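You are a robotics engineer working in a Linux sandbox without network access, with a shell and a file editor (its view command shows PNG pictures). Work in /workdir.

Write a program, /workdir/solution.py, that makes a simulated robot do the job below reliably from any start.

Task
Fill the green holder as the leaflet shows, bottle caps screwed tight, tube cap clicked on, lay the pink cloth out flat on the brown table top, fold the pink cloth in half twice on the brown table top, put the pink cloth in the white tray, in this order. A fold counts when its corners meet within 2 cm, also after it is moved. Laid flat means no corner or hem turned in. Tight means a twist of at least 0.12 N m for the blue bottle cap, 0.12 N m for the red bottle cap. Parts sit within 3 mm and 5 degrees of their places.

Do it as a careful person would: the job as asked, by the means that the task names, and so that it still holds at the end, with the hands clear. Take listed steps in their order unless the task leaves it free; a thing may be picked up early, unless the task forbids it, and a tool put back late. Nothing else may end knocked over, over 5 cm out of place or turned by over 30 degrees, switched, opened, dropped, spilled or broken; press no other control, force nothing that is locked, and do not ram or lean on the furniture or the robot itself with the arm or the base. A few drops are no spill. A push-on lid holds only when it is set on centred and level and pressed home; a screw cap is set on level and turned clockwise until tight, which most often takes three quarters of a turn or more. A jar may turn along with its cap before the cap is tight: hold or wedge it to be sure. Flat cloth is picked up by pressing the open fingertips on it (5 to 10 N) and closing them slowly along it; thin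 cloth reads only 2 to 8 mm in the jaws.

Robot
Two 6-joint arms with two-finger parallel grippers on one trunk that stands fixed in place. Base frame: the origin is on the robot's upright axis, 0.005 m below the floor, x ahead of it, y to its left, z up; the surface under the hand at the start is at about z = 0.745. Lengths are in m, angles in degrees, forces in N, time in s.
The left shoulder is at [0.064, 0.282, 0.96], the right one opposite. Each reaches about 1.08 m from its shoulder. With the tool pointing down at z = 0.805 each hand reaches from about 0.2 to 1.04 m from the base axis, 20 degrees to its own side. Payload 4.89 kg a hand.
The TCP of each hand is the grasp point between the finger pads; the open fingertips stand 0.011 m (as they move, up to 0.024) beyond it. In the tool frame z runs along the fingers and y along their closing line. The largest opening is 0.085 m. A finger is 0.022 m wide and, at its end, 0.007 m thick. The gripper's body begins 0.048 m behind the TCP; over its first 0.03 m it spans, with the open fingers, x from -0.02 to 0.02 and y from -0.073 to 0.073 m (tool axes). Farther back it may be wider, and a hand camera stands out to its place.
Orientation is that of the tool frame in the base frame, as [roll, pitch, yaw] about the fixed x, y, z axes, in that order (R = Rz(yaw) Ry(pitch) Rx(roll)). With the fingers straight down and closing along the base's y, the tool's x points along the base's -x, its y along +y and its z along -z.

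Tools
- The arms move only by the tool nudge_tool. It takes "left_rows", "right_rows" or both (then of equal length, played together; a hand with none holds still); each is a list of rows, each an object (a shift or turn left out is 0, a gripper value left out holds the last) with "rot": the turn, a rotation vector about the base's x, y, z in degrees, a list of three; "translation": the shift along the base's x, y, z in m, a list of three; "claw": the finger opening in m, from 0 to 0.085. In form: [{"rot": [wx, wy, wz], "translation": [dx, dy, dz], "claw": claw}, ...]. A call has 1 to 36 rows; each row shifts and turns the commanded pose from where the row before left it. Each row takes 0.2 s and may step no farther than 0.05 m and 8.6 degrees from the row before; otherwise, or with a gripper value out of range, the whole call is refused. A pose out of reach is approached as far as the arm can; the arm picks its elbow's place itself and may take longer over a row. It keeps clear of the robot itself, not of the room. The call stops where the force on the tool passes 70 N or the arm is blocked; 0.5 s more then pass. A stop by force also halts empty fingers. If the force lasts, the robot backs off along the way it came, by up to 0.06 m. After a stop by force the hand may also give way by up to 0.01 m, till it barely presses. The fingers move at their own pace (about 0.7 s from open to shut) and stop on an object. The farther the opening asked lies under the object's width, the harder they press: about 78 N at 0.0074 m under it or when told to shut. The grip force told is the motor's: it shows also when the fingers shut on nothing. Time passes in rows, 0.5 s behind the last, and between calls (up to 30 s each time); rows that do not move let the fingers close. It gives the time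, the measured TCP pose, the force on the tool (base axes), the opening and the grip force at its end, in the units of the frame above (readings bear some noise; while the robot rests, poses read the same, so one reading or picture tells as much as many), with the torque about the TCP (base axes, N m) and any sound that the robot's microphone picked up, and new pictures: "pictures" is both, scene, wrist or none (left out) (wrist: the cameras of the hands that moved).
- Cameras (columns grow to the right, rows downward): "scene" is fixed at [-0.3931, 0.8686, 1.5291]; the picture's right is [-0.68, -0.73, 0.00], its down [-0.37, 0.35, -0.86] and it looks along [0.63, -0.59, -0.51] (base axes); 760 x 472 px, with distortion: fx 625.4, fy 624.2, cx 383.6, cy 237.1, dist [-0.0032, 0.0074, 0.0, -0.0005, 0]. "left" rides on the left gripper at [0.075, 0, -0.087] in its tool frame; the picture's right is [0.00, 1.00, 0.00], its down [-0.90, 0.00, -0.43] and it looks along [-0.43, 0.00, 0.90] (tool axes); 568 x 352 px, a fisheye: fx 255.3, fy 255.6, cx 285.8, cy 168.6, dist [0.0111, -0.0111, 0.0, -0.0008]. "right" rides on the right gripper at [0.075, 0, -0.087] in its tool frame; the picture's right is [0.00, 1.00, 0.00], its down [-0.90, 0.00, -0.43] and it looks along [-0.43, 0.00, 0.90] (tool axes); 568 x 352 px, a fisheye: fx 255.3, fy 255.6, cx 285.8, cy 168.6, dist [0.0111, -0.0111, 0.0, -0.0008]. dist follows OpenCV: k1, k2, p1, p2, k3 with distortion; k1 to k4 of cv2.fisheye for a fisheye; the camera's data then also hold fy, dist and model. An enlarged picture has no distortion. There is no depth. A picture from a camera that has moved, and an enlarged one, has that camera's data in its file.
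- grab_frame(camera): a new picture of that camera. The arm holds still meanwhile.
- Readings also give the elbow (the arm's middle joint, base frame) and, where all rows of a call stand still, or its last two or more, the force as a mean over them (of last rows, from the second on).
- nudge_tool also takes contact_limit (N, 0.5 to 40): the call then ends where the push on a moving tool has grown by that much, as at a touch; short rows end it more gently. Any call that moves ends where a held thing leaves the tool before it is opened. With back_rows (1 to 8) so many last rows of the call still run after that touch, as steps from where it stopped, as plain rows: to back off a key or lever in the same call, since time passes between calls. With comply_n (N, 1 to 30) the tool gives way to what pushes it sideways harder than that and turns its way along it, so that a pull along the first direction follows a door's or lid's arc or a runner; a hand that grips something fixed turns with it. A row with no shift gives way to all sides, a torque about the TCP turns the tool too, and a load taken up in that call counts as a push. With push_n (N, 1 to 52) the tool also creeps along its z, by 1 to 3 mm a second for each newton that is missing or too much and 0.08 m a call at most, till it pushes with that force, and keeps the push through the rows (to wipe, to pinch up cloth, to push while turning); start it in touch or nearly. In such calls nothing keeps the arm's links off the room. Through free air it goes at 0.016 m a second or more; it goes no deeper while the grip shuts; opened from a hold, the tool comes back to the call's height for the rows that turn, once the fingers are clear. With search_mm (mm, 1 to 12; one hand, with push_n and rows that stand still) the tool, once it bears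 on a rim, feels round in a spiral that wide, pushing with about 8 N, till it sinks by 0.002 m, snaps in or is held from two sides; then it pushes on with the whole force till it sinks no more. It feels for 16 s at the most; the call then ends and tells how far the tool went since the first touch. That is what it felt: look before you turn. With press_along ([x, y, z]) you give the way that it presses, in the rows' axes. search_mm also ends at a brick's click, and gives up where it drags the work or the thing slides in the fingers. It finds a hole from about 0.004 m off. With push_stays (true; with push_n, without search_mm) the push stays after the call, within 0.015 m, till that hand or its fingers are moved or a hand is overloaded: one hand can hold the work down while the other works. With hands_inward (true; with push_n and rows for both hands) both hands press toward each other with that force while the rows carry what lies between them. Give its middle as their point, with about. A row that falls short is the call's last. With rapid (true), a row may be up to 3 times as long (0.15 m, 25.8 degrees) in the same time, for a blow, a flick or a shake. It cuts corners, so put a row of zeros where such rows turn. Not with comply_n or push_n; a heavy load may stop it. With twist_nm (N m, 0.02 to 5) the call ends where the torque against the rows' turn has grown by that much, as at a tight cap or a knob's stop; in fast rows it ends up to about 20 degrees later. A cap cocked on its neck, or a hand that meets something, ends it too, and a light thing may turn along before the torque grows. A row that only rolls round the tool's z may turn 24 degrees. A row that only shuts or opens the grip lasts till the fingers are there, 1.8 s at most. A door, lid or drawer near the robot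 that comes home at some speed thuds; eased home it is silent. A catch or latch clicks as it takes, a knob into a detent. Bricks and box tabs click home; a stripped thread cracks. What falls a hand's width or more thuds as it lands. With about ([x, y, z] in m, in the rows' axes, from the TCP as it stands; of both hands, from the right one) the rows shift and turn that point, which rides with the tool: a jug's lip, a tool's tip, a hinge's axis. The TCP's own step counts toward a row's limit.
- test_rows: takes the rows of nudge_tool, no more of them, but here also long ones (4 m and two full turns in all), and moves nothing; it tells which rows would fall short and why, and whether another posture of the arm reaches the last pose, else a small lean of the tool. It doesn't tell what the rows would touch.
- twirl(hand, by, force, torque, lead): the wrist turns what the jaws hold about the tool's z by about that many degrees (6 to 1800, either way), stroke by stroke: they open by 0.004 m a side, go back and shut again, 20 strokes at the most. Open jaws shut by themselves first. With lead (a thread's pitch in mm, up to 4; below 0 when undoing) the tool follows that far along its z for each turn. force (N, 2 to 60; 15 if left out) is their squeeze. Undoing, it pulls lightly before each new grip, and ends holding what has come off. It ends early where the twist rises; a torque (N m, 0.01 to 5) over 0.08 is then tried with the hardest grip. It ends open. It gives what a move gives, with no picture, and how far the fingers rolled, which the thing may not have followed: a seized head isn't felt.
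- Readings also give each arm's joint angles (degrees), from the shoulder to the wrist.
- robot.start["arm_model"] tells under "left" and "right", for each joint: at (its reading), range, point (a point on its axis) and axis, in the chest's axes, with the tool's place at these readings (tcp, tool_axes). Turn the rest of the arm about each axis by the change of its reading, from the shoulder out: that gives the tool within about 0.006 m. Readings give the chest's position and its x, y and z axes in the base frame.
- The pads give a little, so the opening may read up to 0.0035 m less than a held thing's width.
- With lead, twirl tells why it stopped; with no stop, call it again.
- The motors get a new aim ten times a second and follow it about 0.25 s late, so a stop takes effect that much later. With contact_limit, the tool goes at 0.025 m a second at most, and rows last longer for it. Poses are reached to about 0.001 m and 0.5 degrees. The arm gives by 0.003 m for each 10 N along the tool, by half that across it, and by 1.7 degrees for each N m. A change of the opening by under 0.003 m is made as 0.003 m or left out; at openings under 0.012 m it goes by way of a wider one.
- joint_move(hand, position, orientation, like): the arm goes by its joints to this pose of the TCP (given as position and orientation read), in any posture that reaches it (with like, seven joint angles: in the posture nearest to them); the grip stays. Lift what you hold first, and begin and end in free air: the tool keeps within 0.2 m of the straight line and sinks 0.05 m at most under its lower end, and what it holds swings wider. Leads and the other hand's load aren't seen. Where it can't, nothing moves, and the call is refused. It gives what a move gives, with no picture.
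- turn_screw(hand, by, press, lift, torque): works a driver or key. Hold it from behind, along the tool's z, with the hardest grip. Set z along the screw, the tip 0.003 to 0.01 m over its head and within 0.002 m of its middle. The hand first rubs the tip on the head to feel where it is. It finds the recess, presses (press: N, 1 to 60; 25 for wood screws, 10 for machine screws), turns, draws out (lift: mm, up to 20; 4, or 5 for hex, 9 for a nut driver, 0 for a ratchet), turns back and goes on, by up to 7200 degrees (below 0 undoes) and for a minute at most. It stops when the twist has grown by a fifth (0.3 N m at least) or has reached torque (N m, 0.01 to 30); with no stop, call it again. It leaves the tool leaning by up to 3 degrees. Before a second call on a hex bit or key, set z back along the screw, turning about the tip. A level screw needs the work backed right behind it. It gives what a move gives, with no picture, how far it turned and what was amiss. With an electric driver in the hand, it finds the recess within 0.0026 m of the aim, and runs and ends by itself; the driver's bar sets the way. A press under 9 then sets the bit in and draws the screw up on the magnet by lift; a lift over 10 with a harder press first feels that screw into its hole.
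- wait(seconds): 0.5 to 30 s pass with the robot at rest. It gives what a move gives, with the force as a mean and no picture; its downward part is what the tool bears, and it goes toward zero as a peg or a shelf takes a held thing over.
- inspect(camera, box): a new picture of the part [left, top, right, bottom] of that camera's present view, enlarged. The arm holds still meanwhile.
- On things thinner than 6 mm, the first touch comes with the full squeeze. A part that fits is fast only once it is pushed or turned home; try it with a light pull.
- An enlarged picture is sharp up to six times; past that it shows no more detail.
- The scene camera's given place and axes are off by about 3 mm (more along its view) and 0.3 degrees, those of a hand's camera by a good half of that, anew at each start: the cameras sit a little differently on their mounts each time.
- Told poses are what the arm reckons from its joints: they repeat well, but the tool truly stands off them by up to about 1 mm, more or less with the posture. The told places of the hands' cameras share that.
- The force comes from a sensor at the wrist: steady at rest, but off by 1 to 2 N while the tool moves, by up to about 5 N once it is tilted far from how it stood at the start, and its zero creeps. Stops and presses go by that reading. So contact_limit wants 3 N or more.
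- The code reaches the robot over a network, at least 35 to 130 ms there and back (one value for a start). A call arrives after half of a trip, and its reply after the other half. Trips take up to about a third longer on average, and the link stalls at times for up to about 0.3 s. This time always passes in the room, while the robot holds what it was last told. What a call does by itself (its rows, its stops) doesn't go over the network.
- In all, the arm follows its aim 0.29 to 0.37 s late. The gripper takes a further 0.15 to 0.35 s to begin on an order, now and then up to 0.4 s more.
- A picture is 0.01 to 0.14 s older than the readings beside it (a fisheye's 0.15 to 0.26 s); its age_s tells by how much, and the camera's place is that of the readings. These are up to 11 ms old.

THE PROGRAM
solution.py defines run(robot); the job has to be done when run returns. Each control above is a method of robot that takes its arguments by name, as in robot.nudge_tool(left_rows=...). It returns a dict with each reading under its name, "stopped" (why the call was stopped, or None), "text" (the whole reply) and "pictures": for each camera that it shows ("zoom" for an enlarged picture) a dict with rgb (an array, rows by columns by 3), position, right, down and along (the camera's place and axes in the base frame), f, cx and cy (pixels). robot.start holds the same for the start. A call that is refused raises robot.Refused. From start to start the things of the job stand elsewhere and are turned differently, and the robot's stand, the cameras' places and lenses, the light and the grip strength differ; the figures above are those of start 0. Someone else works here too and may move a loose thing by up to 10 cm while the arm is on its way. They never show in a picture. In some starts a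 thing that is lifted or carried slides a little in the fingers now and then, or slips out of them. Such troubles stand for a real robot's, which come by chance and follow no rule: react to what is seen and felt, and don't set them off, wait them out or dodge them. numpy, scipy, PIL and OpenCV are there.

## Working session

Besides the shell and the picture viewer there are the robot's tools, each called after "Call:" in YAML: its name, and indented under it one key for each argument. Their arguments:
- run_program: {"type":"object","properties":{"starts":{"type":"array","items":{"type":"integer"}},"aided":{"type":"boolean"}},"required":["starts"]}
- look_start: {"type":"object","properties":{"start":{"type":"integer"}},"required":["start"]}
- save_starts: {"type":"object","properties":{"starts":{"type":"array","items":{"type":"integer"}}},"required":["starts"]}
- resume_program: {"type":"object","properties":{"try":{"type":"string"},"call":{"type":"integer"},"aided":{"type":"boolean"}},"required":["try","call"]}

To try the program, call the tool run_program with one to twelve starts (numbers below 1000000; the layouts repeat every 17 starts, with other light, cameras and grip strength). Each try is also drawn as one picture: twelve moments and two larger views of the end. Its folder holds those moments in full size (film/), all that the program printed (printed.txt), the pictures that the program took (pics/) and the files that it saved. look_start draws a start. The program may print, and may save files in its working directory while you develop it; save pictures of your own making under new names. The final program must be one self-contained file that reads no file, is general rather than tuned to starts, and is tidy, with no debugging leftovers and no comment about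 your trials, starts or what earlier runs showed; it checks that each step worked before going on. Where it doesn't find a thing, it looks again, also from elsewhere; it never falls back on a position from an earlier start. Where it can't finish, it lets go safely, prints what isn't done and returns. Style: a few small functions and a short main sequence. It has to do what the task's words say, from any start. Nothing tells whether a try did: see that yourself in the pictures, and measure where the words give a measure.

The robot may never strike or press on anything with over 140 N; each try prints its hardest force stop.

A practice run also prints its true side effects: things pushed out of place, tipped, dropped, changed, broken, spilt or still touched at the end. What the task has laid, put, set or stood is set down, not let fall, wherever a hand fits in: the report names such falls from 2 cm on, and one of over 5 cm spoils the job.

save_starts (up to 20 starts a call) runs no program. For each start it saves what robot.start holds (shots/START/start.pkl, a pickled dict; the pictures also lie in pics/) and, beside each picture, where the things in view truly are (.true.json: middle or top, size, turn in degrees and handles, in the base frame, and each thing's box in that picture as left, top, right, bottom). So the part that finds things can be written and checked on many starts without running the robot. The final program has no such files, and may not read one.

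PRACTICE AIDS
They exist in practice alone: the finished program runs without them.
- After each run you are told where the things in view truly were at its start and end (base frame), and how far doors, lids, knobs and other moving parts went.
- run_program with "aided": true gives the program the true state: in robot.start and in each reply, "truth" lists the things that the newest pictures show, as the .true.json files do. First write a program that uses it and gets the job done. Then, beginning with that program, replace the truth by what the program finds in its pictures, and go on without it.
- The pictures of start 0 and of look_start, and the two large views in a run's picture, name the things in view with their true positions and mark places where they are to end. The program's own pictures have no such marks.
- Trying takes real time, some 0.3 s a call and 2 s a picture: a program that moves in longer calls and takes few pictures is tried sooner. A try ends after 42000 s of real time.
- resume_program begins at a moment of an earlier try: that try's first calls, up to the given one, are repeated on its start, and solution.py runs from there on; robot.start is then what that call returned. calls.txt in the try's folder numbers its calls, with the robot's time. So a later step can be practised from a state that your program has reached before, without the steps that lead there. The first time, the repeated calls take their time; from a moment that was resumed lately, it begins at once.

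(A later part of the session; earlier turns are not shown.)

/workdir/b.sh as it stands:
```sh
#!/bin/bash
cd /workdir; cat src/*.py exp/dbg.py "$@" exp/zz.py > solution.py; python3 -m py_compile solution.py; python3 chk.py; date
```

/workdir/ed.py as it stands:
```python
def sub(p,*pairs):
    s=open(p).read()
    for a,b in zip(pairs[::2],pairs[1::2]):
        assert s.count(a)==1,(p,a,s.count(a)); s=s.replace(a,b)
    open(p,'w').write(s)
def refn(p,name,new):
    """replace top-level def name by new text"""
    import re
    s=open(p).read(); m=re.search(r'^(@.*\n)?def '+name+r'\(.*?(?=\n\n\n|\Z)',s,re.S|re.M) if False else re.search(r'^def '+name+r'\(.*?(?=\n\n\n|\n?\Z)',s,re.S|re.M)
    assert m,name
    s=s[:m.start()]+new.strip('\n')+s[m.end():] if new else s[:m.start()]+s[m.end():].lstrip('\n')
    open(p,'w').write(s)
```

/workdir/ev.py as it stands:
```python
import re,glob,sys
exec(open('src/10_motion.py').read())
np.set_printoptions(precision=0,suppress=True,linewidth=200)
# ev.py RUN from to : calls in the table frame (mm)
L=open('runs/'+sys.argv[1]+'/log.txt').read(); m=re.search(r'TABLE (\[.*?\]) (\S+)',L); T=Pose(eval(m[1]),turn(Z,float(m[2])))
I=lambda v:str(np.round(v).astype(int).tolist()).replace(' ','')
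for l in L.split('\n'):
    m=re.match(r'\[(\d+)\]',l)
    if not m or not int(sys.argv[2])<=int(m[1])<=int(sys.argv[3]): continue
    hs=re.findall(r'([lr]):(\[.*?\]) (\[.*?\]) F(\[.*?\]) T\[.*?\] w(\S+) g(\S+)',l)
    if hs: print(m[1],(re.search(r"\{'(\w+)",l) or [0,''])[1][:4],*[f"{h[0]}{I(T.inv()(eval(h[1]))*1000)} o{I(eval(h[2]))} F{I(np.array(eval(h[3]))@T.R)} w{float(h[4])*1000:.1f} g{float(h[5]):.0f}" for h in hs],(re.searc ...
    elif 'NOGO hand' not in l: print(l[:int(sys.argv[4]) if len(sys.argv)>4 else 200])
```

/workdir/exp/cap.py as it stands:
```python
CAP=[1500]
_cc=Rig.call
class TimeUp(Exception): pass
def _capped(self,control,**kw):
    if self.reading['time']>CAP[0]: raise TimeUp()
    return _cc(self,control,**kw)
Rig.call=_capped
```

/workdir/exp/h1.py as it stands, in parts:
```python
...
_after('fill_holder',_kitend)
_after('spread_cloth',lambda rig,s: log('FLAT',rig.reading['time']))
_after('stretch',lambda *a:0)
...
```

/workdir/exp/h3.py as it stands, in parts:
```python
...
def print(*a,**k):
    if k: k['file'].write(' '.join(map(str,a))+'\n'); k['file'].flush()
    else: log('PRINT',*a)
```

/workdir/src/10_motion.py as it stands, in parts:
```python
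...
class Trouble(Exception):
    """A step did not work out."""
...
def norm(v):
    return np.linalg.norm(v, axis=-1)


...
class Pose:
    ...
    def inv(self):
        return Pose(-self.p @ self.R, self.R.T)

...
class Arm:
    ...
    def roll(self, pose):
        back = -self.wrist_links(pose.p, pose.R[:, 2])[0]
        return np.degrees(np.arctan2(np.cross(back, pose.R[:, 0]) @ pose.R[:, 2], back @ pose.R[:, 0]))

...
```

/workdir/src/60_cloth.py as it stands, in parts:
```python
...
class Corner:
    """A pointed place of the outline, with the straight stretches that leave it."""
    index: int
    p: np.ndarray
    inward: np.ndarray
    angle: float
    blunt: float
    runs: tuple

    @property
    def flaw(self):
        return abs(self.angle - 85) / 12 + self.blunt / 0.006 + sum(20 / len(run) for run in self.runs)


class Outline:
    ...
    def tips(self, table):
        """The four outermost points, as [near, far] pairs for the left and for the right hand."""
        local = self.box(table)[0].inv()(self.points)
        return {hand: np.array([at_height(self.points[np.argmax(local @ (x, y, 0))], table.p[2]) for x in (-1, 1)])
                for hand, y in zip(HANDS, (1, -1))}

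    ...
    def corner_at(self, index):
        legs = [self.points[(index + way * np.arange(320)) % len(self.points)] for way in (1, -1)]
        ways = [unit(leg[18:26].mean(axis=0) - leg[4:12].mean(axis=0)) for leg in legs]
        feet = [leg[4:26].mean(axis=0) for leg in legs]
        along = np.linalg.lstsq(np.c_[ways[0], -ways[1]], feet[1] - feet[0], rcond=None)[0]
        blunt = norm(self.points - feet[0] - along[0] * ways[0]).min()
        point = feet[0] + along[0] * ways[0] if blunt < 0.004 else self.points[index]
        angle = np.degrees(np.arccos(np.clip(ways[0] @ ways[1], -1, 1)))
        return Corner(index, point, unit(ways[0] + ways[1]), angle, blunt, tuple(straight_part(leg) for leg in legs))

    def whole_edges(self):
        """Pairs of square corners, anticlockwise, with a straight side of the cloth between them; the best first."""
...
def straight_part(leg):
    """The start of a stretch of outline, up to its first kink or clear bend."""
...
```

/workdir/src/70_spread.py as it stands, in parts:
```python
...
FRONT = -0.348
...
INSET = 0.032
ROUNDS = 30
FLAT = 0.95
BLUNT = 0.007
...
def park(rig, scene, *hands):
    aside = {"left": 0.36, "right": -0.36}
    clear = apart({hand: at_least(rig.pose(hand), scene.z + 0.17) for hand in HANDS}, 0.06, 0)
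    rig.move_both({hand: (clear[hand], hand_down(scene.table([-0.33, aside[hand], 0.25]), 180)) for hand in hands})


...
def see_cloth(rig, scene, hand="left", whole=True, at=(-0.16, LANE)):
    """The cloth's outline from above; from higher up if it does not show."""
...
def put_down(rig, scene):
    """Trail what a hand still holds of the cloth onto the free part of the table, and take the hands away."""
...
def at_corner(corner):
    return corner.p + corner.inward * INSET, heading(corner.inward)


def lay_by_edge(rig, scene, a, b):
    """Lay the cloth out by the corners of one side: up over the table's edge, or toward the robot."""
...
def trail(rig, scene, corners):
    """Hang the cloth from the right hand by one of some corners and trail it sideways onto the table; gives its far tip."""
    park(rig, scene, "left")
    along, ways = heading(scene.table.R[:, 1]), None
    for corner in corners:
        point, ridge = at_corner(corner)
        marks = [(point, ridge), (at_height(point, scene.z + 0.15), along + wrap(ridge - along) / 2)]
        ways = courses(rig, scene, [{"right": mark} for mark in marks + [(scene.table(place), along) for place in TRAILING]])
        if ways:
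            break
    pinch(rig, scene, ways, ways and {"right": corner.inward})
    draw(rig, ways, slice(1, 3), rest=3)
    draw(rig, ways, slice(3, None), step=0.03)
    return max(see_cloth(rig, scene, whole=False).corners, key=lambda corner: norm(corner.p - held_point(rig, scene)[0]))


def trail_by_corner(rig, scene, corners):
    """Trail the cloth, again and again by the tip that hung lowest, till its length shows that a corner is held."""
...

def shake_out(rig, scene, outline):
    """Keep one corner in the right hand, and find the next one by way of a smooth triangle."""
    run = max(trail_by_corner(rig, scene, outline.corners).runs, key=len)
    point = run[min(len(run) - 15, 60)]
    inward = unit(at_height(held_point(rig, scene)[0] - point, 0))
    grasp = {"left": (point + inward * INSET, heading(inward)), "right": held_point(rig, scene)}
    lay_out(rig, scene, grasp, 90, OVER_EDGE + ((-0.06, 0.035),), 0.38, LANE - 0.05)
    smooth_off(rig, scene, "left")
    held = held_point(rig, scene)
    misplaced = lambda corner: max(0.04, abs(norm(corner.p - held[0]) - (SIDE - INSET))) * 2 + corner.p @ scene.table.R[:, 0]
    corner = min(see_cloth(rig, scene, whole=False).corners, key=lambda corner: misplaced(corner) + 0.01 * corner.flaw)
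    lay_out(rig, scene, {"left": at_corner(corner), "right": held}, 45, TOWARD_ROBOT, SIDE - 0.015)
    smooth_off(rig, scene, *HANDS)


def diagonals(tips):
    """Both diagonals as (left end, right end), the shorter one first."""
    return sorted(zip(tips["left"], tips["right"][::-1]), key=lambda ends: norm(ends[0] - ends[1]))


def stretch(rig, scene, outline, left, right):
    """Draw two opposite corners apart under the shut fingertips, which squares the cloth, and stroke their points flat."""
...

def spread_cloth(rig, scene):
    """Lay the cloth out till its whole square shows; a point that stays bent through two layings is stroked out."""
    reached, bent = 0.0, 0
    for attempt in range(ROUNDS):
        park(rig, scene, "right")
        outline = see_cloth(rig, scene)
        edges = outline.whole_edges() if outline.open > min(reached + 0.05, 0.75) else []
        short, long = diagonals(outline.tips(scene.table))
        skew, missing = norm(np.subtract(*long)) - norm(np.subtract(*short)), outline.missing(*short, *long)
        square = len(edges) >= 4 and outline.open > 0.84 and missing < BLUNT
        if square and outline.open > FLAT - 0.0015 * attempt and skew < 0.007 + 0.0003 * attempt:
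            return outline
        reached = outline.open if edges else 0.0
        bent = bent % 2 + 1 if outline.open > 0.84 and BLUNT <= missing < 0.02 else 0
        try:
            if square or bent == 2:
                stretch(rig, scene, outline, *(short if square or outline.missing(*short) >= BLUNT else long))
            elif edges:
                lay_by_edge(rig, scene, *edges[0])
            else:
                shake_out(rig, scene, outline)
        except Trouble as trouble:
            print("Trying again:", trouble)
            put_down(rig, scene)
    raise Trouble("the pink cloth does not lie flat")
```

View /workdir/m.png

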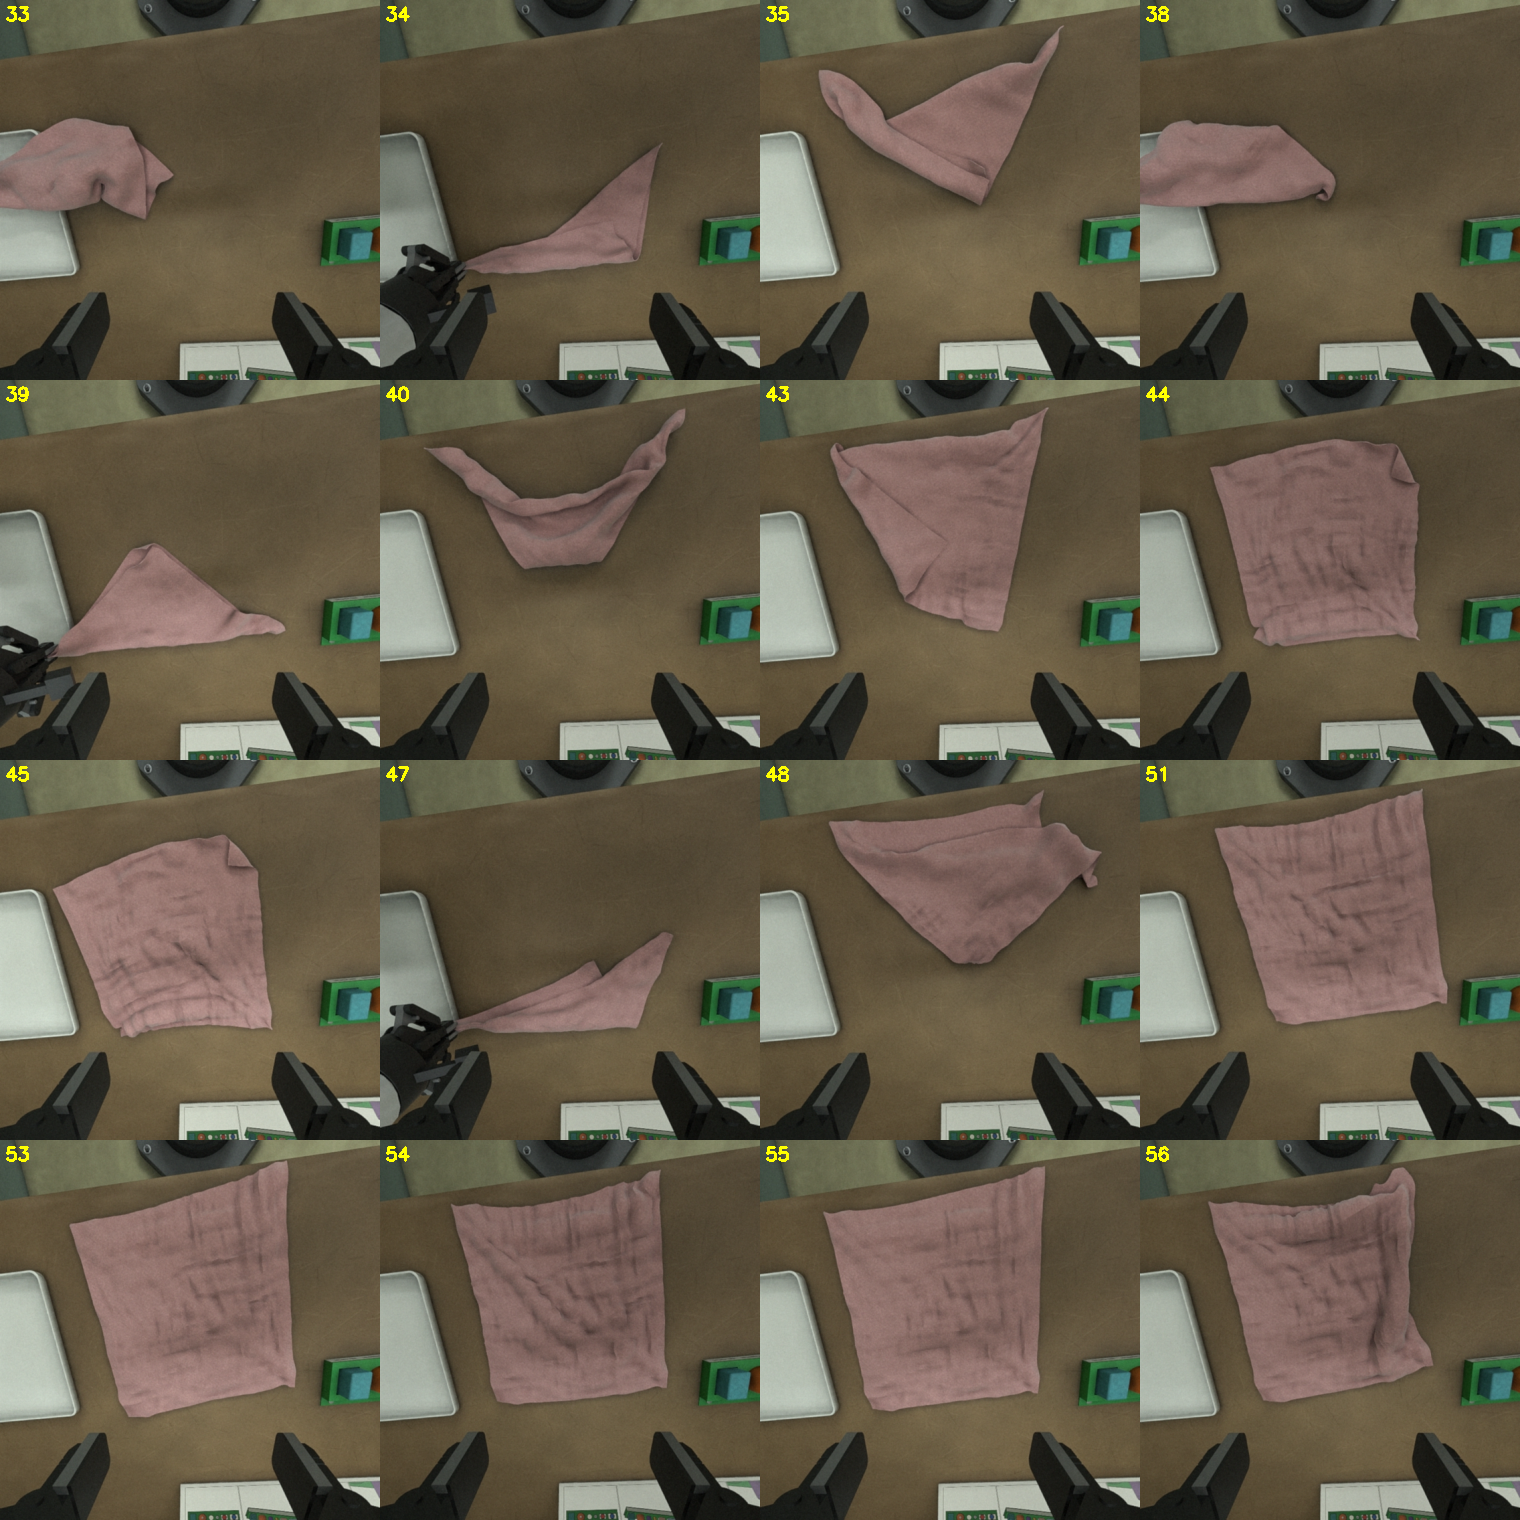

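```bash
cd /workdir && grep -E "CLOTH" runs/090_start150/log.txt | awk -F'[][]' '$2>=300 && $2<=479' | cut -c1-140; cat cz.py; python3 cz.py 090_start150 51,53,54,55; python3 ev.py 090_start150 419 429 200
```

```text
[308] CLOTH  [[-0.196, -0.016, 0.003], [-0.055, 0.053, 0.002], [-0.333, 0.123, 0.005], [-0.311, -0.115, 0.005]] 0.6 0.77
[322] CLOTH  [[-0.305, -0.168, 0.002], [-0.071, -0.154, 0.002], [-0.028, 0.116, 0.007], [-0.27, 0.076, 0.003]] 0.82 0.766
[336] CLOTH  [[-0.259, -0.205, 0.002], [-0.037, -0.151, 0.002], [-0.016, 0.108, 0.002], [-0.262, 0.045, 0.008]] 0.81 0.765
[346] CLOTH  [[-0.272, -0.04, 0.002], [-0.159, -0.122, 0.012], [-0.173, -0.382, 0.045], [-0.139, -0.133, 0.026]] 0.32 0.797
[358] CLOTH  [[-0.162, 0.133, 0.014], [-0.134, 0.018, 0.004], [-0.054, -0.248, 0.04], [-0.131, 0.016, 0.002]] 0.3 0.792
[372] CLOTH  [[-0.219, 0.192, 0.01], [-0.328, 0.118, 0.012], [-0.333, -0.159, 0.002], [-0.128, 0.015, 0.029]] 0.51 0.776
[382] CLOTH  [[-0.24, 0.012, 0.012], [-0.221, -0.144, 0.002], [-0.18, -0.372, 0.043], [-0.196, -0.15, 0.003]] 0.3 0.797
[395] CLOTH  [[-0.02, 0.134, 0.012], [-0.215, -0.057, 0.002], [-0.06, -0.28, 0.039], [-0.189, -0.04, 0.002]] 0.45 0.793
[409] CLOTH  [[-0.059, 0.164, 0.011], [-0.334, 0.12, 0.003], [-0.327, -0.153, 0.002], [-0.055, -0.116, 0.028]] 0.88 0.773
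[419] CLOTH  [[-0.059, 0.164, 0.011], [-0.334, 0.12, 0.003], [-0.327, -0.153, 0.002], [-0.055, -0.116, 0.028]] 0.88 0.773
[429] CLOTH  [[-0.054, 0.144, 0.009], [-0.341, 0.122, 0.002], [-0.309, -0.166, 0.002], [-0.03, -0.133, 0.028]] 0.93 0.773
[443] CLOTH  [[-0.054, 0.134, 0.01], [-0.33, 0.116, 0.007], [-0.331, -0.156, 0.002], [-0.058, -0.146, 0.027]] 0.88 0.772
[453] CLOTH  [[-0.046, 0.121, 0.01], [-0.337, 0.121, 0.002], [-0.323, -0.168, 0.002], [-0.045, -0.154, 0.027]] 0.93 0.772
[473] CLOTH  [[-0.09, 0.139, 0.009], [-0.328, 0.094, 0.002], [-0.333, -0.159, 0.002], [-0.058, -0.137, 0.027]] 0.78 0.774
from dev import *
# cz.py RUN ids : the four true corners, rectified from above
run=sys.argv[1]; ims=[]
def rect(v,p,z,r=.045,n=190):
    g=np.linspace(r,-r,n); P=np.stack([*np.meshgrid(p[0]+g,p[1]+g,indexing='ij'),np.full((n,n),z)],-1)
    u=np.float32(v.pixels(P)); return cv2.remap(bgr(v),u[...,0],u[...,1],cv2.INTER_CUBIC)
for k in map(int,sys.argv[2].split(',')):
    v=load(f'runs/{run}/view{k:03d}.pkl',mount=True); C=np.array(v.truth['pink cloth']['own_corners']); z=C[:,2].min()
    for i,c in enumerate(C):
        im=rect(v,c+unit(C.mean(0)-c)*.015,z); d=-unit(C.mean(0)-c)*.015; cv2.circle(im,(int(95-d[1]/.045*95),int(95-d[0]/.045*95)),2,(255,255,0),-1)
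        cv2.putText(im,f'{k}:{i} z{1000*(c[2]-z):.0f}',(3,14),0,.5,(0,255,255),1); ims.append(np.clip(im*1.35,0,255).astype(np.uint8))
montage(ims,8,'m.png')
[419] OUTLINE v 52 area 0.886 edges [0.289, 0.276] [([-0.33, -0.157], 84, 1.3, [285, 276]), ([-0.339, 0.119], 85, 2.5, [275, 290]), ([-0.054, 0.166], 79, 1.4, [289, 21]), ([-0.05, -0.12], 133, 0.3, [2
[419] CLOTH  [[-0.059, 0.164, 0.011], [-0.334, 0.12, 0.003], [-0.327, -0.153, 0.002], [-0.055, -0.116, 0.028]] 0.88 0.773
[419] >> stretch
421  l[-319,101,54] o[180,0,145] F[0,0,1] w0.0 g63 r[-68,-104,54] o[180,0,-156] F[0,0,-1] w0.0 g66 
422 cont l[-320,102,26] o[180,0,145] F[0,0,5] w0.0 g62 r[-68,-106,26] o[-180,0,-156] F[0,0,1] w0.0 g66 
423 push l[-340,118,26] o[180,0,145] F[2,-2,5] w0.0 g63 r[-48,-122,26] o[180,0,-156] F[-3,2,5] w0.0 g65 
424  l[-355,131,26] o[-180,0,145] F[0,0,3] w0.0 g62 
425  r[-23,-143,26] o[180,0,-156] F[-3,1,5] w0.0 g65 
426  l[-355,131,89] o[-180,0,145] F[0,0,0] w0.0 g62 r[-23,-144,87] o[180,0,-156] F[-1,-1,-1] w0.0 g66 
427  r[-329,-360,251] o[-180,0,-180] F[0,0,0] w0.0 g65 
428  l[-111,-17,286] o[-178,-6,180] F[-1,0,1] w84.8 g0 
[429] OUTLINE v 53 area 0.935 edges [0.295, 0.299] [([-0.312, -0.168], 86, 1.5, [292, 293]), ([-0.347, 0.125], 85, 2.7, [293, 297]), ([-0.049, 0.145], 77, 1.9, [298, 21]), ([-0.022, -0.14], 118, 0.8, 
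[429] CLOTH  [[-0.054, 0.144, 0.009], [-0.341, 0.122, 0.002], [-0.309, -0.166, 0.002], [-0.03, -0.133, 0.028]] 0.93 0.773
[429] >> lay_by_edge
[429] >> lay_out
```

View /workdir/m.png

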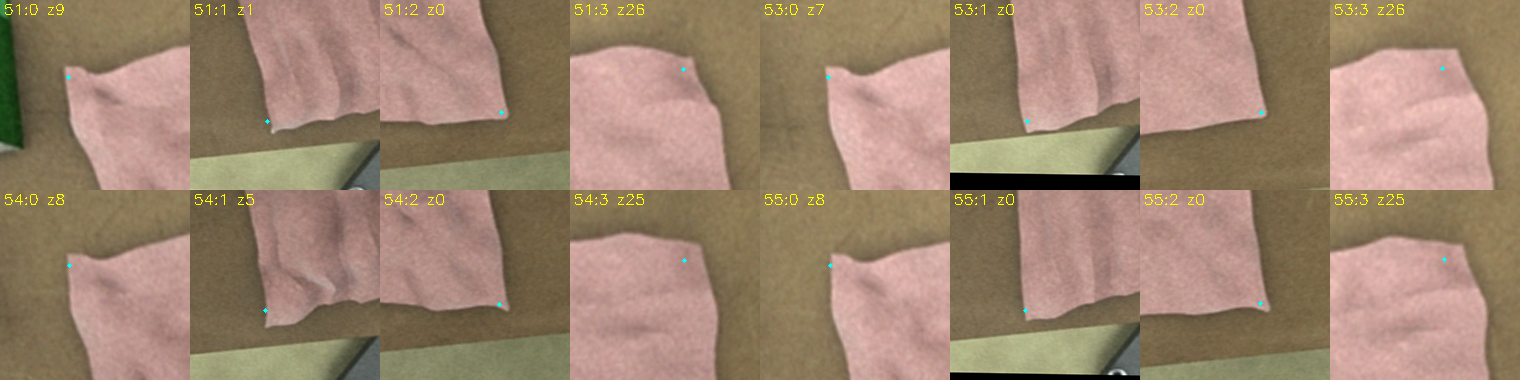

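```bash
cd /workdir && python3 - <<'E'
from ed import *
P='src/70_spread.py'
refn(P,'spread_cloth','''def spread_cloth(rig, scene):
    """Lay the cloth out till its whole square shows; a bent point is stroked out, and if that is no help all begins anew."""
    reached, bent, failed = 0.0, 0, 0
    for attempt in range(ROUNDS):
        park(rig, scene, "right")
        outline = see_cloth(rig, scene)
        edges = outline.whole_edges() if outline.open > min(reached + 0.05, 0.75) else []
        short, long = diagonals(outline.tips(scene.table))
        skew, missing = norm(np.subtract(*long)) - norm(np.subtract(*short)), outline.missing(*short, *long)
        square = len(edges) >= 4 and outline.open > 0.84 and missing < BLUNT
        if square and outline.open > FLAT - 0.001 * attempt and skew < 0.007 + 0.0002 * attempt:
            return outline
        reached, bent = outline.open, bent + (outline.open > 0.75 and not square)
        try:
            if not edges or bent > 4 or failed > 1:
                reached, bent = 0.0, 0
                shake_out(rig, scene, outline, failed)
            elif square or (bent % 2 == 0 and outline.open > 0.84 and BLUNT <= missing < 0.02):
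                stretch(rig, scene, outline, *(short if square or outline.missing(*short) >= BLUNT else long))
            else:
                lay_by_edge(rig, scene, *edges[failed % len(edges)])
            failed = 0
        except Trouble as trouble:
            print("Trying again:", trouble)
            put_down(rig, scene)
            failed += 1
    raise Trouble("the pink cloth does not lie flat")
''')
sub(P,'''def shake_out(rig, scene, outline):
    """Keep one corner in the right hand, and find the next one by way of a smooth triangle."""
    run = max(trail_by_corner(rig, scene, outline.corners).runs, key=len)
''','''def shake_out(rig, scene, outline, skip):
    """Keep one corner in the right hand, and find the next one by way of a smooth triangle."""
    spots = outline.corners + [Corner(outline.centre - Y * INSET, Y)]
    run = max(trail_by_corner(rig, scene, np.roll(spots, -skip)).runs, key=len)
''','ROUNDS = 30','ROUNDS = 40','''    for corner in corners:
        point, ridge = at_corner(corner)
''','''    for corner in sorted(corners, key=lambda corner: scene.table.inv()(at_corner(corner)[0])[0] < FRONT + 0.015):
        point, ridge = at_corner(corner)
''')
sub('src/60_cloth.py','''    index: int
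    p: np.ndarray
    inward: np.ndarray
    angle: float
    blunt: float
    runs: tuple
''','''    p: np.ndarray
    inward: np.ndarray
    angle: float = 90.0
    blunt: float = 0.0
    runs: tuple = ()
''','Corner(index, point,','Corner(point,')
E
grep -n "\.index\b" src/*.py exp/c0.py exp/h1.py | head; cat exp/c0.py; grep -E "CLOTH|OUTLINE" runs/090_start149/log.txt | awk -F'[][]' '$2>=330 && $2<=440' | cut -c1-150; grep -E "nudge \{'push_n': 7" runs/090_start149/log.txt | cut -c1-200
```

```text
src/20_vision.py:48:        self.colours[dark & self.mask("brown", "white", "pink")] = COLOURS.index("black")
src/20_vision.py:51:        return np.isin(self.colours, [COLOURS.index(name) for name in names])
src/60_cloth.py:75:            side = np.roll(self.points, -a.index, axis=0)[:(b.index - a.index) % len(self.points)]

_S=[None]
def fake_scene(rig):
    T=true_table(rig); sc=Scene(T@TABLE_FROM_HOLDER.inv()); _S[0]=sc
    pickle.dump((T.p,T.R),open('T.pkl','wb')); log('TABLE',repr(T.p),heading(T.R[:,0])); return sc
def given_scene(p,yaw):
    _S[0]=Scene(Pose(p,turn(Z,yaw))@TABLE_FROM_HOLDER.inv()); return _S[0]
_ci=cloth_in
def cloth_in(v,z):
    o=_ci(v,z); T=_S[0].table
    im=np.ascontiguousarray(v.rgb[...,::-1]).astype(np.uint8)
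    if o:
      for c in o.corners:
        u=v.pixels(c.p).round().astype(int); cv2.circle(im,tuple(map(int,u)),5,(0,0,255),1); cv2.putText(im,f'{c.flaw:.1f}',(int(u[0])+5,int(u[1])),0,0.6,(0,255,255),2)
      log('OUTLINE v',v.id,'area',round(o.open,3),'edges',[round(float(norm(a.p-b.p)),3) for a,b in o.whole_edges()],[(T.inv()(c.p)[:2].round(3).tolist(),round(c.angle),round(float(c.blunt)*1000,1),[len(r) for r in c.runs]) for c in o.corners[:5]])
    cv2.imwrite(f'c{v.id:03d}.jpg',im)
    return o
_sc=see_cloth
def see_cloth(rig,scene,*a,**k):
    _S[0]=scene; o=_sc(rig,scene,*a,**k); cloth_truth(rig,scene.table); return o
def _wrapf(name):
    f=globals()[name]
    def g(*a,**k):
        log('>>',name); return f(*a,**k)
    globals()[name]=g
for _nm in ('lay_by_edge','shake_out','lay_out'): _wrapf(_nm)
_pinch=pinch
def pinch(rig,scene,ways,*a,**k):
    try: _pinch(rig,scene,ways,*a,**k)
    finally: log('PINCH',[(h,rig.width(h),rig.reading[h+'_grip_force'],round(float(norm(rig.force(h))),1),round(rig.arm[h].roll(p[0])),round(np.degrees(np.arccos(min(1,-p[0].R[2,2]))))) for h,p in (ways or {}).items()])
_draw=draw
SNAP=[False]
def draw(rig,ways,part=slice(None),**k):
    if SNAP[0]: k['pictures']='scene'
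    try: return _draw(rig,ways,part,**k)
    finally:
        if 'contact_limit' in k: log('TAUT',round(float(norm(rig.pose('left')(Z*.0245)-rig.pose('right')(Z*.0245))),3),round(float(norm(rig.force('left'))),1))
        if max(norm(rig.force(h)) for h in ways)>8: log('FORCE',[rig.force(h) for h in ways])
[348] OUTLINE v 49 area 0.249 edges [] [([-0.214, 0.076], 91, 2.4, [143, 152]), ([-0.244, -0.078], 92, 2.7, [154, 128]), ([-0.377, 0.085], 111, 1.2, [
[350] OUTLINE v 50 area 0.252 edges [] [([-0.243, -0.08], 89, 3.4, [150, 130]), ([-0.213, 0.073], 92, 2.8, [142, 150]), ([-0.377, 0.086], 109, 1.4, [9
[350] CLOTH  [[-0.37, 0.09, 0.001], [-0.335, 0.094, 0.002], [-0.354, 0.091, 0.003], [-0.356, 0.098, 0.005]] 0.26 0.769
[361] OUTLINE v 51 area 0.147 edges [] [([-0.244, -0.212], 86, 1.8, [64, 47]), ([-0.18, -0.198], 91, 1.3, [33, 21]), ([-0.108, -0.327], 108, 0.1, [50,
[361] CLOTH  [[-0.158, -0.186, 0.033], [-0.166, -0.198, 0.02], [-0.239, -0.2, 0.02], [-0.178, -0.184, 0.023]] 0.22 0.811
[368] OUTLINE v 52 area 0.273 edges [] [([-0.146, -0.017], 88, 3.1, [44, 45]), ([-0.218, 0.001], 89, 1.8, [34, 39]), ([-0.316, -0.041], 118, 1.0, [175
[368] CLOTH  [[-0.146, -0.02, 0.002], [-0.212, -0.037, 0.002], [-0.285, 0.014, 0.006], [-0.219, 0.002, 0.005]] 0.27 0.795
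[378] OUTLINE v 53 area 0.335 edges [] [([-0.143, -0.013], 85, 2.7, [26, 183]), ([-0.146, -0.316], 97, 0.4, [232, 71]), ([-0.214, -0.298], 124, 0.3, [
[378] CLOTH  [[-0.144, -0.012, 0.002], [-0.221, -0.151, 0.004], [-0.19, -0.38, 0.055], [-0.222, -0.192, 0.006]] 0.34 0.81
[390] OUTLINE v 54 area 0.394 edges [] [([-0.21, -0.029], 92, 1.8, [272, 184]), ([-0.057, 0.13], 110, 0.8, [23, 320]), ([-0.038, -0.245], 43, 3.2, [32
[390] CLOTH  [[-0.094, 0.129, 0.002], [-0.208, -0.027, 0.006], [-0.07, -0.244, 0.051], [-0.203, -0.027, 0.008]] 0.37 0.805
[410] OUTLINE v 55 area 0.78 edges [] [([-0.053, -0.14], 89, 1.9, [216, 181]), ([-0.341, 0.112], 96, 2.7, [244, 47]), ([-0.107, 0.134], 114, 0.6, [21,
[410] CLOTH  [[-0.109, 0.136, 0.002], [-0.056, -0.134, 0.002], [-0.333, -0.151, 0.015], [-0.337, 0.111, 0.002]] 0.77 0.783
[420] OUTLINE v 56 area 0.482 edges [] [([-0.143, -0.315], 90, 1.2, [179, 108]), ([-0.221, 0.016], 93, 1.6, [102, 153]), ([-0.249, -0.287], 131, 0.3, 
[420] CLOTH  [[-0.178, -0.109, 0.003], [-0.188, -0.371, 0.051], [-0.17, -0.15, 0.002], [-0.22, 0.016, 0.007]] 0.49 0.799
[433] OUTLINE v 57 area 0.501 edges [0.293, 0.304] [([-0.251, -0.098], 90, 2.0, [257, 294]), ([-0.007, 0.064], 88, 2.7, [295, 64]), ([-0.024, -0.239],
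[433] CLOTH  [[-0.168, -0.046, 0.002], [-0.068, -0.267, 0.046], [-0.249, -0.095, 0.006], [-0.01, 0.063, 0.003]] 0.48 0.794
[177]     t=492.9 w=442 nudge {'push_n': 7} r:[0.7658, -0.1996, 0.7743] [179.8, 0.4, 127.9] F[-0.8, -2.5, 7.1] T[0.02, 0.05, 0.04] w0.0024 g63.9 
[186]     t=520.3 w=548 nudge {'push_n': 7} l:[0.6923, -0.2185, 0.7747] [-179.9, 0.1, 75.9] F[0.9, 2.1, 6.6] T[0.03, 0.01, 0.01] w0.0027 g17.9 
[199]     t=561.7 w=761 nudge {'push_n': 7} l:[0.6144, -0.139, 0.7751] [179.7, 0.0, -175.6] F[-0.4, 2.8, 7.0] T[0.02, 0.0, 0.01] w0.0004 g0.6 
[205]     t=574.8 w=829 nudge {'push_n': 7} l:[0.6255, -0.1389, 0.775] [-179.9, 0.1, -175.9] F[0.4, 1.6, 6.8] T[0.04, -0.01, -0.01] w0.0016 g55.9 
[249]     t=684.4 w=1168 nudge {'push_n': 7} l:[0.6361, 0.0087, 0.7745] [179.9, 0.3, 88.4] F[0.6, 2.4, 5.9] T[-0.04, -0.07, -0.01] w0.0024 g19.4 r:[0.6295, -0.2442, 0.7743] [179.7, 0.2, 88.3] F[-1.4, 
[355]     t=893.3 w=1726 nudge {'push_n': 7} r:[0.5542, -0.1538, 0.776] [-179.9, 0.0, -56.8] F[1.1, 0.9, 7.0] T[0.01, -0.07, 0.0] w0.002 g17.9 
[373]     t=939.7 w=1874 nudge {'push_n': 7} r:[0.5379, -0.1164, 0.7747] [179.5, -0.1, 108.5] F[2.2, 1.0, 7.5] T[-0.02, -0.01, 0.02] w0.0024 g89.2 
[382]     t=964.8 w=1965 nudge {'push_n': 7} l:[0.6873, -0.2022, 0.7751] [179.8, 0.4, 77.5] F[-1.1, -0.1, 6.7] T[-0.09, 0.01, -0.01] w0.0024 g90.1 
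[394]     t=1006.4 w=2119 nudge {'push_n': 7} l:[0.6355, -0.13, 0.7753] [-179.9, 0.2, -178.5] F[-0.8, -0.2, 7.1] T[-0.05, -0.05, -0.01] w0.0012 g43.1 
[400]     t=1027.9 w=2211 nudge {'push_n': 7} l:[0.6459, -0.1293, 0.7754] [-179.5, 0.4, -178.8] F[1.4, 0.4, 7.1] T[-0.07, -0.05, -0.02] w0.002 g15.3 
[415]     t=1068.7 w=2305 nudge {'push_n': 7} r:[0.7407, -0.2173, 0.7741] [179.6, 0.2, 130.1] F[1.3, -0.4, 8.5] T[-0.14, 0.05, 0.05] w0.002 g74.8 
[424]     t=1100.8 w=2400 nudge {'push_n': 7} l:[0.6374, -0.1585, 0.7744] [179.7, 0.2, 89.4] F[0.5, 0.8, 8.3] T[-0.12, -0.14, -0.01] w0.002 g58.1 
[437]     t=1149.9 w=2564 nudge {'push_n': 7} l:[0.5935, -0.1974, 0.7743] [-179.4, 0.6, -179.1] F[-0.3, 1.6, 7.1] T[-0.04, -0.12, -0.01] w0.0027 g18.1 
[481]     t=1254.3 w=2767 nudge {'push_n': 7} l:[0.6299, 0.0181, 0.7745] [180.0, -0.1, 89.3] F[-1.3, 0.8, 6.9] T[0.01, -0.07, 0.0] w0.002 g59.4 r:[0.626, -0.2326, 0.7745] [179.8, 0.1, 89.3] F[-1.4, -0
```

```bash
cd /workdir && python3 - <<'E'
from ed import *
sub('src/60_cloth.py','''    runs: tuple = ()
''','''    runs: tuple = ()
    index: int = 0
''','tuple(straight_part(leg) for leg in legs))','tuple(straight_part(leg) for leg in legs), index)')
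sub('exp/cap.py','1500','1900')
E
cat cs.py | head -40; ./b.sh exp/k0.py exp/c0.py exp/h1.py exp/rel.py exp/cap.py
```

```text
import re,glob,sys,numpy as np
# cs.py RUNGLOB : cloth summary
for f in sorted(glob.glob('runs/'+sys.argv[1]+'/log.txt')):
    out=[];last=None
    for l in open(f):
        n=l.split(']')[0][1:]
        m=re.search(r'CLOTH .*?(\[\[.*\]\]) ([\d.]+)',l)
        if m: last=np.array(eval(m[1]))
        if 'TABLE' in l: out.append(l.split('TABLE')[1].strip()[:7])
        if 'KIT DONE' in l: out.append(f'KIT@{n}')
        m=re.search(r'OUTLINE v (\d+) area ([\d.]+) edges (\[.*?\])',l)
        if m: out.append(f'{float(m[2]):.2f}e{len(eval(m[3]))}')
        if '>> lay_by' in l: out.append('EDGE')
        if '>> shake' in l: out.append('SHAKE')
        if '>> stretch' in l: out.append('STR')
        if 'PRINT' in l and any('KIT' in o for o in out): out.append('!'+l.strip()[-14:])
        if 'SCOOPW' in l: out.append('w'+l.split()[2])
        if 'CRASH' in l: out.append('CRASH')
        if ' FLAT' in l:
            d=np.linalg.norm; out.append(f'FLAT@{n}(skew {1000*(d(last[0]-last[2])-d(last[1]-last[3])):.0f})')
        if ' REL ' in l and 'slid' not in l: out.append(f'\n     @{n} '+l.split('REL')[1].strip().replace(', ',','))
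        if 'REL slid' in l: out.append('slid'+re.search(r'max (\d+)',l)[1])
        if 'SETBACK' in l: out.append('sb'+l.split()[2])
        if ' LEAN' in l: out.append('L'+l.split()[2])
        if ' STEP' in l: out.append('box'+re.sub(r'\s+',' ',l.split(' 0 ',1)[1].strip()))
    print(f[5:-8],*out)
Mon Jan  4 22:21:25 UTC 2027
```

Call:
run_program:
  starts: [136,145,149,150,152,153,154,155,156,157,158,159]
  aided: true

```text
start 136: the simulator could not run this start; take another

start 145: the simulator could not run this start; take another

start 149: the simulator could not run this start; take another

start 150: the simulator could not run this start; take another

start 152: the program ran to its end; ended at 1067 s after 443 calls; force stops 0; side effects: none; picture: runs/096_start152/film.png
truly, at the start (base frame, m): cleaner dropper bottle middle [0.761, 0.275, 0.79], turned -137.0 degrees; anti-static dropper bottle middle [0.808, 0.044, 0.79], turned -107.0 degrees; yellow dusting brush middle [0.712, 0.451, 0.756], turned 66.0 degrees; purple swab tube middle [0.656, 0.341, 0.785], turned 130.0 degrees; orange dust blower middle [0.789, 0.5, 0.795], turned -82.0 degrees; teal polishing block middle [0.72, 0.061, 0.775], turned -55.0 degrees; blue bottle cap middle [0.621, 0.415, 0.761], turned 4.0 degrees; red bottle cap middle [0.658, 0.096, 0.761], turned -96.0 degrees; white tube cap middle [0.721, 0.144, 0.757], turned 35.0 degrees; pink cloth middle [0.875, -0.044, 0.767], its own corners [[0.882, 0.018, 0.75], [0.942, -0.072, 0.751], [0.945, -0.146, 0.75], [0.815, -0.04, 0.75]], 29% lying open; tray top [0.778, -0.353, 0.753], turned -88.0 degrees; white tray middle [0.778, -0.353, 0.759], turned -88.0 degrees
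truly, at the end (base frame, m): cleaner dropper bottle middle [0.84, 0.392, 0.794], turned -90.0 degrees; anti-static dropper bottle middle [0.842, 0.346, 0.794], turned 90.0 degrees; yellow dusting brush middle [0.843, 0.313, 0.811], turned 62.0 degrees; purple swab tube middle [0.844, 0.283, 0.79], turned 59.0 degrees; orange dust blower middle [0.845, 0.24, 0.799], turned -153.0 degrees; teal polishing block middle [0.847, 0.194, 0.779], turned -88.0 degrees; blue bottle cap middle [0.84, 0.392, 0.827], turned 88.0 degrees; red bottle cap middle [0.842, 0.346, 0.827], turned 12.0 degrees; white tube cap middle [0.844, 0.283, 0.824], turned -21.0 degrees; pink cloth middle [0.772, -0.336, 0.759], its own corners [[0.7, -0.278, 0.774], [0.717, -0.268, 0.754], [0.7, -0.276, 0.756], [0.703, -0.276, 0.771]], 26% lying open; brown table top top [0.915, -0.018, 0.75], turned -88.0 degrees; tray top [0.779, -0.353, 0.753], turned -88.0 degrees; white tray middle [0.779, -0.353, 0.759], turned -88.0 degrees
Trying again: the cloth's layers slid apart

start 153: the simulator could not run this start; take another

start 154: the program ran to its end; ended at 1449 s after 579 calls; force stops 0; side effects: none; picture: runs/096_start154/film.png
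truly, at the start (base frame, m): cleaner dropper bottle middle [0.771, 0.395, 0.785], turned 53.0 degrees; anti-static dropper bottle middle [0.764, 0.035, 0.785], turned 130.0 degrees; yellow dusting brush middle [0.66, 0.276, 0.752], turned 93.0 degrees; purple swab tube middle [0.85, 0.028, 0.781], turned 88.0 degrees; orange dust blower middle [0.682, -0.021, 0.791], turned 74.0 degrees; teal polishing block middle [0.735, 0.113, 0.771], turned -5.0 degrees; blue bottle cap middle [0.801, 0.093, 0.756], turned -146.0 degrees; red bottle cap middle [0.761, -0.029, 0.756], turned -161.0 degrees; white tube cap middle [0.759, 0.241, 0.753], turned -67.0 degrees; pink cloth middle [0.83, -0.057, 0.762], its own corners [[0.853, 0.005, 0.746], [0.889, -0.086, 0.746], [0.856, -0.187, 0.746], [0.777, -0.021, 0.768]], 30% lying open; brown table top top [0.911, -0.059, 0.745], turned -88.0 degrees; tray top [0.773, -0.394, 0.749], turned -88.0 degrees; white tray middle [0.773, -0.394, 0.755], turned -88.0 degrees
truly, at the end (base frame, m): cleaner dropper bottle middle [0.837, 0.352, 0.789], turned 92.0 degrees; anti-static dropper bottle middle [0.839, 0.306, 0.789], turned 93.0 degrees; yellow dusting brush middle [0.84, 0.272, 0.806], turned 62.0 degrees; purple swab tube middle [0.841, 0.242, 0.785], turned -175.0 degrees; orange dust blower middle [0.842, 0.201, 0.795], turned 47.0 degrees; teal polishing block middle [0.843, 0.154, 0.775], turned 92.0 degrees; blue bottle cap middle [0.837, 0.352, 0.823], turned -70.0 degrees; red bottle cap middle [0.839, 0.306, 0.823], turned 133.0 degrees; white tube cap middle [0.841, 0.242, 0.819], turned -137.0 degrees; pink cloth middle [0.761, -0.377, 0.757], its own corners [[0.69, -0.316, 0.762], [0.684, -0.319,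 0.766], [0.687, -0.318, 0.765], [0.687, -0.315, 0.764]], 25% lying open; brown table top top [0.911, -0.059, 0.745], turned -88.0 degrees; tray top [0.773, -0.39, 0.749], turned -87.0 degrees; white tray middle [0.773, -0.39, 0.755], turned -87.0 degrees
Trying again: the red cap was not found
Trying again: the hands cannot get at the cloth
Trying again: the corners of the folded cloth do not meet

start 155: the simulator could not run this start; take another

start 156: the simulator could not run this start; take another

start 157: the program ran to its end; ended at 1118 s after 414 calls; force stops 0; side effects: none; picture: runs/096_start157/film.png
truly, at the start (base frame, m): cleaner dropper bottle middle [0.679, 0.454, 0.781], turned -79.0 degrees; anti-static dropper bottle middle [0.707, 0.061, 0.781], turned -43.0 degrees; yellow dusting brush middle [0.598, 0.411, 0.747], turned 85.0 degrees; purple swab tube middle [0.702, 0.197, 0.776], turned -23.0 degrees; orange dust blower middle [0.564, 0.171, 0.786], turned -131.0 degrees; teal polishing block middle [0.58, 0.282, 0.766], turned -173.0 degrees; blue bottle cap middle [0.63, 0.277, 0.752], turned -25.0 degrees; red bottle cap middle [0.529, 0.432, 0.752], turned 18.0 degrees; white tube cap middle [0.661, 0.508, 0.748], turned -117.0 degrees; pink cloth middle [0.854, 0.024, 0.756], its own corners [[0.846, 0.093, 0.741], [0.914, 0.021, 0.741], [0.939, -0.08, 0.741], [0.778, 0.029, 0.741]], 31% lying open; brown table top top [0.858, 0.049, 0.74], turned -86.0 degrees; tray top [0.732, -0.291, 0.744], turned -86.0 degrees; white tray middle [0.732, -0.291, 0.75], turned -86.0 degrees
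truly, at the end (base frame, m): cleaner dropper bottle middle [0.768, 0.457, 0.785], turned -88.0 degrees; anti-static dropper bottle middle [0.772, 0.411, 0.785], turned 95.0 degrees; yellow dusting brush middle [0.774, 0.377, 0.802], turned 124.0 degrees; purple swab tube middle [0.776, 0.347, 0.78], turned -93.0 degrees; orange dust blower middle [0.779, 0.305, 0.79], turned -173.0 degrees; teal polishing block middle [0.782, 0.258, 0.77], turned -86.0 degrees; blue bottle cap middle [0.768, 0.457, 0.818], turned 61.0 degrees; red bottle cap middle [0.772, 0.411, 0.818], turned 99.0 degrees; white tube cap middle [0.776, 0.347, 0.814], turned -53.0 degrees; pink cloth middle [0.725, -0.278, 0.749], its own corners [[0.654, -0.214, 0.752], [0.648, -0.212, 0.752], [0.65, -0.226, 0.758], [0.651, -0.221, 0.753]], 24% lying open; brown table top top [0.858, 0.049, 0.74], turned -86.0 degrees; tray top [0.734, -0.29, 0.744], turned -86.0 degrees; white tray middle [0.734, -0.29, 0.75], turned -86.0 degrees
Trying again: the hands cannot get at the cloth

start 158: the program ran to its end; ended at 638 s after 345 calls; force stops 0; side effects: wk static cap on the floor; picture: runs/096_start158/film.png
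truly, at the start (base frame, m): cleaner dropper bottle middle [0.627, 0.224, 0.79], turned -103.0 degrees; anti-static dropper bottle middle [0.814, 0.061, 0.79], turned 144.0 degrees; yellow dusting brush middle [0.683, 0.193, 0.756], turned 83.0 degrees; purple swab tube middle [0.636, 0.083, 0.785], turned -5.0 degrees; orange dust blower middle [0.741, 0.437, 0.795], turned -173.0 degrees; teal polishing block middle [0.536, 0.228, 0.775], turned 164.0 degrees; blue bottle cap middle [0.587, 0.334, 0.761], turned 125.0 degrees; red bottle cap middle [0.704, 0.309, 0.761], turned 167.0 degrees; white tube cap middle [0.5, 0.098, 0.757], turned -20.0 degrees; pink cloth middle [0.777, -0.052, 0.767], its own corners [[0.792, 0.008, 0.75], [0.838, -0.08, 0.757], [0.817, -0.175, 0.75], [0.727, -0.027, 0.766]], 28% lying open; brown table top top [0.827, -0.087, 0.75], turned -93.0 degrees; tray top [0.662, -0.41, 0.753], turned -93.0 degrees; white tray middle [0.662, -0.41, 0.759], turned -93.0 degrees
truly, at the end (base frame, m): cleaner dropper bottle middle [0.786, 0.328, 0.794], turned 86.0 degrees; anti-static dropper bottle middle [0.784, 0.282, 0.794], turned -93.0 degrees; yellow dusting brush middle [0.684, 0.186, 0.756], turned 78.0 degrees; purple swab tube middle [0.636, 0.083, 0.785], turned -5.0 degrees; orange dust blower middle [0.741, 0.437, 0.795], turned -173.0 degrees; teal polishing block middle [0.536, 0.228, 0.775], turned 164.0 degrees; blue bottle cap middle [0.786, 0.328, 0.827], turned -161.0 degrees; red bottle cap middle [0.293, 0.832, 0.021], turned -51.0 degrees; white tube cap middle [0.5, 0.098, 0.757], turned -20.0 degrees; pink cloth middle [0.724, -0.36, 0.774], its own corners [[0.754, -0.26, 0.765], [0.789, -0.295, 0.777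], [0.811, -0.283, 0.755], [0.583, -0.4, 0.758]], 29% lying open; tray top [0.662, -0.41, 0.753], turned -93.0 degrees; white tray middle [0.662, -0.41, 0.759], turned -93.0 degrees
Trying again: the hand was stopped on its way: stopped in row 7 (left hand): the held thing left the tool; the commanded pose is now the measured one
Trying again: the red cap was not found
Trying again: the red cap was not found
Trying again: the red cap was not found
Trying again: the red cap was not found
Trying again: the red cap was not found
Trying again: the hands cannot get at the cloth
Trying again: the hands cannot get at the cloth
Trying again: the hands cannot get at the cloth
Trying again: the hands cannot get at the cloth
Trying again: the hands cannot get at the cloth
Trying again: the hands cannot get at the cloth
Trying again: the hands cannot get at the cloth
Stopped, because the red cap is not in its place. Not done: fill the holder; spread, fold and put away the cloth.

start 159: the program ran to its end; ended at 899 s after 344 calls; force stops 0; side effects: none; picture: runs/096_start159/film.png
truly, at the start (base frame, m): cleaner dropper bottle middle [0.67, 0.203, 0.782], turned 97.0 degrees; anti-static dropper bottle middle [0.816, 0.439, 0.782], turned -89.0 degrees; yellow dusting brush middle [0.547, 0.352, 0.749], turned 97.0 degrees; purple swab tube middle [0.564, 0.139, 0.778], turned 50.0 degrees; orange dust blower middle [0.686, 0.34, 0.788], turned -91.0 degrees; teal polishing block middle [0.764, 0.09, 0.768], turned 157.0 degrees; blue bottle cap middle [0.662, 0.407, 0.753], turned 69.0 degrees; red bottle cap middle [0.668, 0.279, 0.753], turned 72.0 degrees; white tube cap middle [0.581, 0.185, 0.75], turned 121.0 degrees; pink cloth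 middle [0.791, -0.087, 0.758], its own corners [[0.814, -0.033, 0.742], [0.85, -0.124, 0.742], [0.829, -0.207, 0.742], [0.733, -0.062, 0.744]], 29% lying open; brown table top top [0.805, -0.058, 0.742], turned -96.0 degrees; tray top [0.62, -0.369, 0.746], turned -96.0 degrees; white tray middle [0.62, -0.369, 0.752], turned -96.0 degrees; wiping kit leaflet middle [0.976, 0.233, 0.874], turned -87.0 degrees
truly, at the end (base frame, m): cleaner dropper bottle middle [0.791, 0.359, 0.786], turned -96.0 degrees; anti-static dropper bottle middle [0.786, 0.314, 0.786], turned -97.0 degrees; yellow dusting brush middle [0.782, 0.28, 0.803], turned 36.0 degrees; purple swab tube middle [0.779, 0.25, 0.782], turned -16.0 degrees; orange dust blower middle [0.774, 0.209, 0.792], turned -38.0 degrees; teal polishing block middle [0.769, 0.162, 0.772], turned 83.0 degrees; blue bottle cap middle [0.791, 0.359, 0.819], turned 160.0 degrees; red bottle cap middle [0.786, 0.314, 0.819], turned 133.0 degrees; white tube cap middle [0.779, 0.25, 0.816], turned -156.0 degrees; pink cloth middle [0.603, -0.357, 0.752], its own corners [[0.53, -0.282, 0.749], [0.551, -0.279, 0.746], [0.548, -0.286, 0.748], [0.532, -0.283, 0.746]], 26% lying open; brown table top top [0.805, -0.058, 0.742], turned -96.0 degrees; tray top [0.621, -0.367, 0.746], turned -96.0 degrees; white tray middle [0.621, -0.367, 0.752], turned -96.0 degrees
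Trying again: the block is no longer where it was
```

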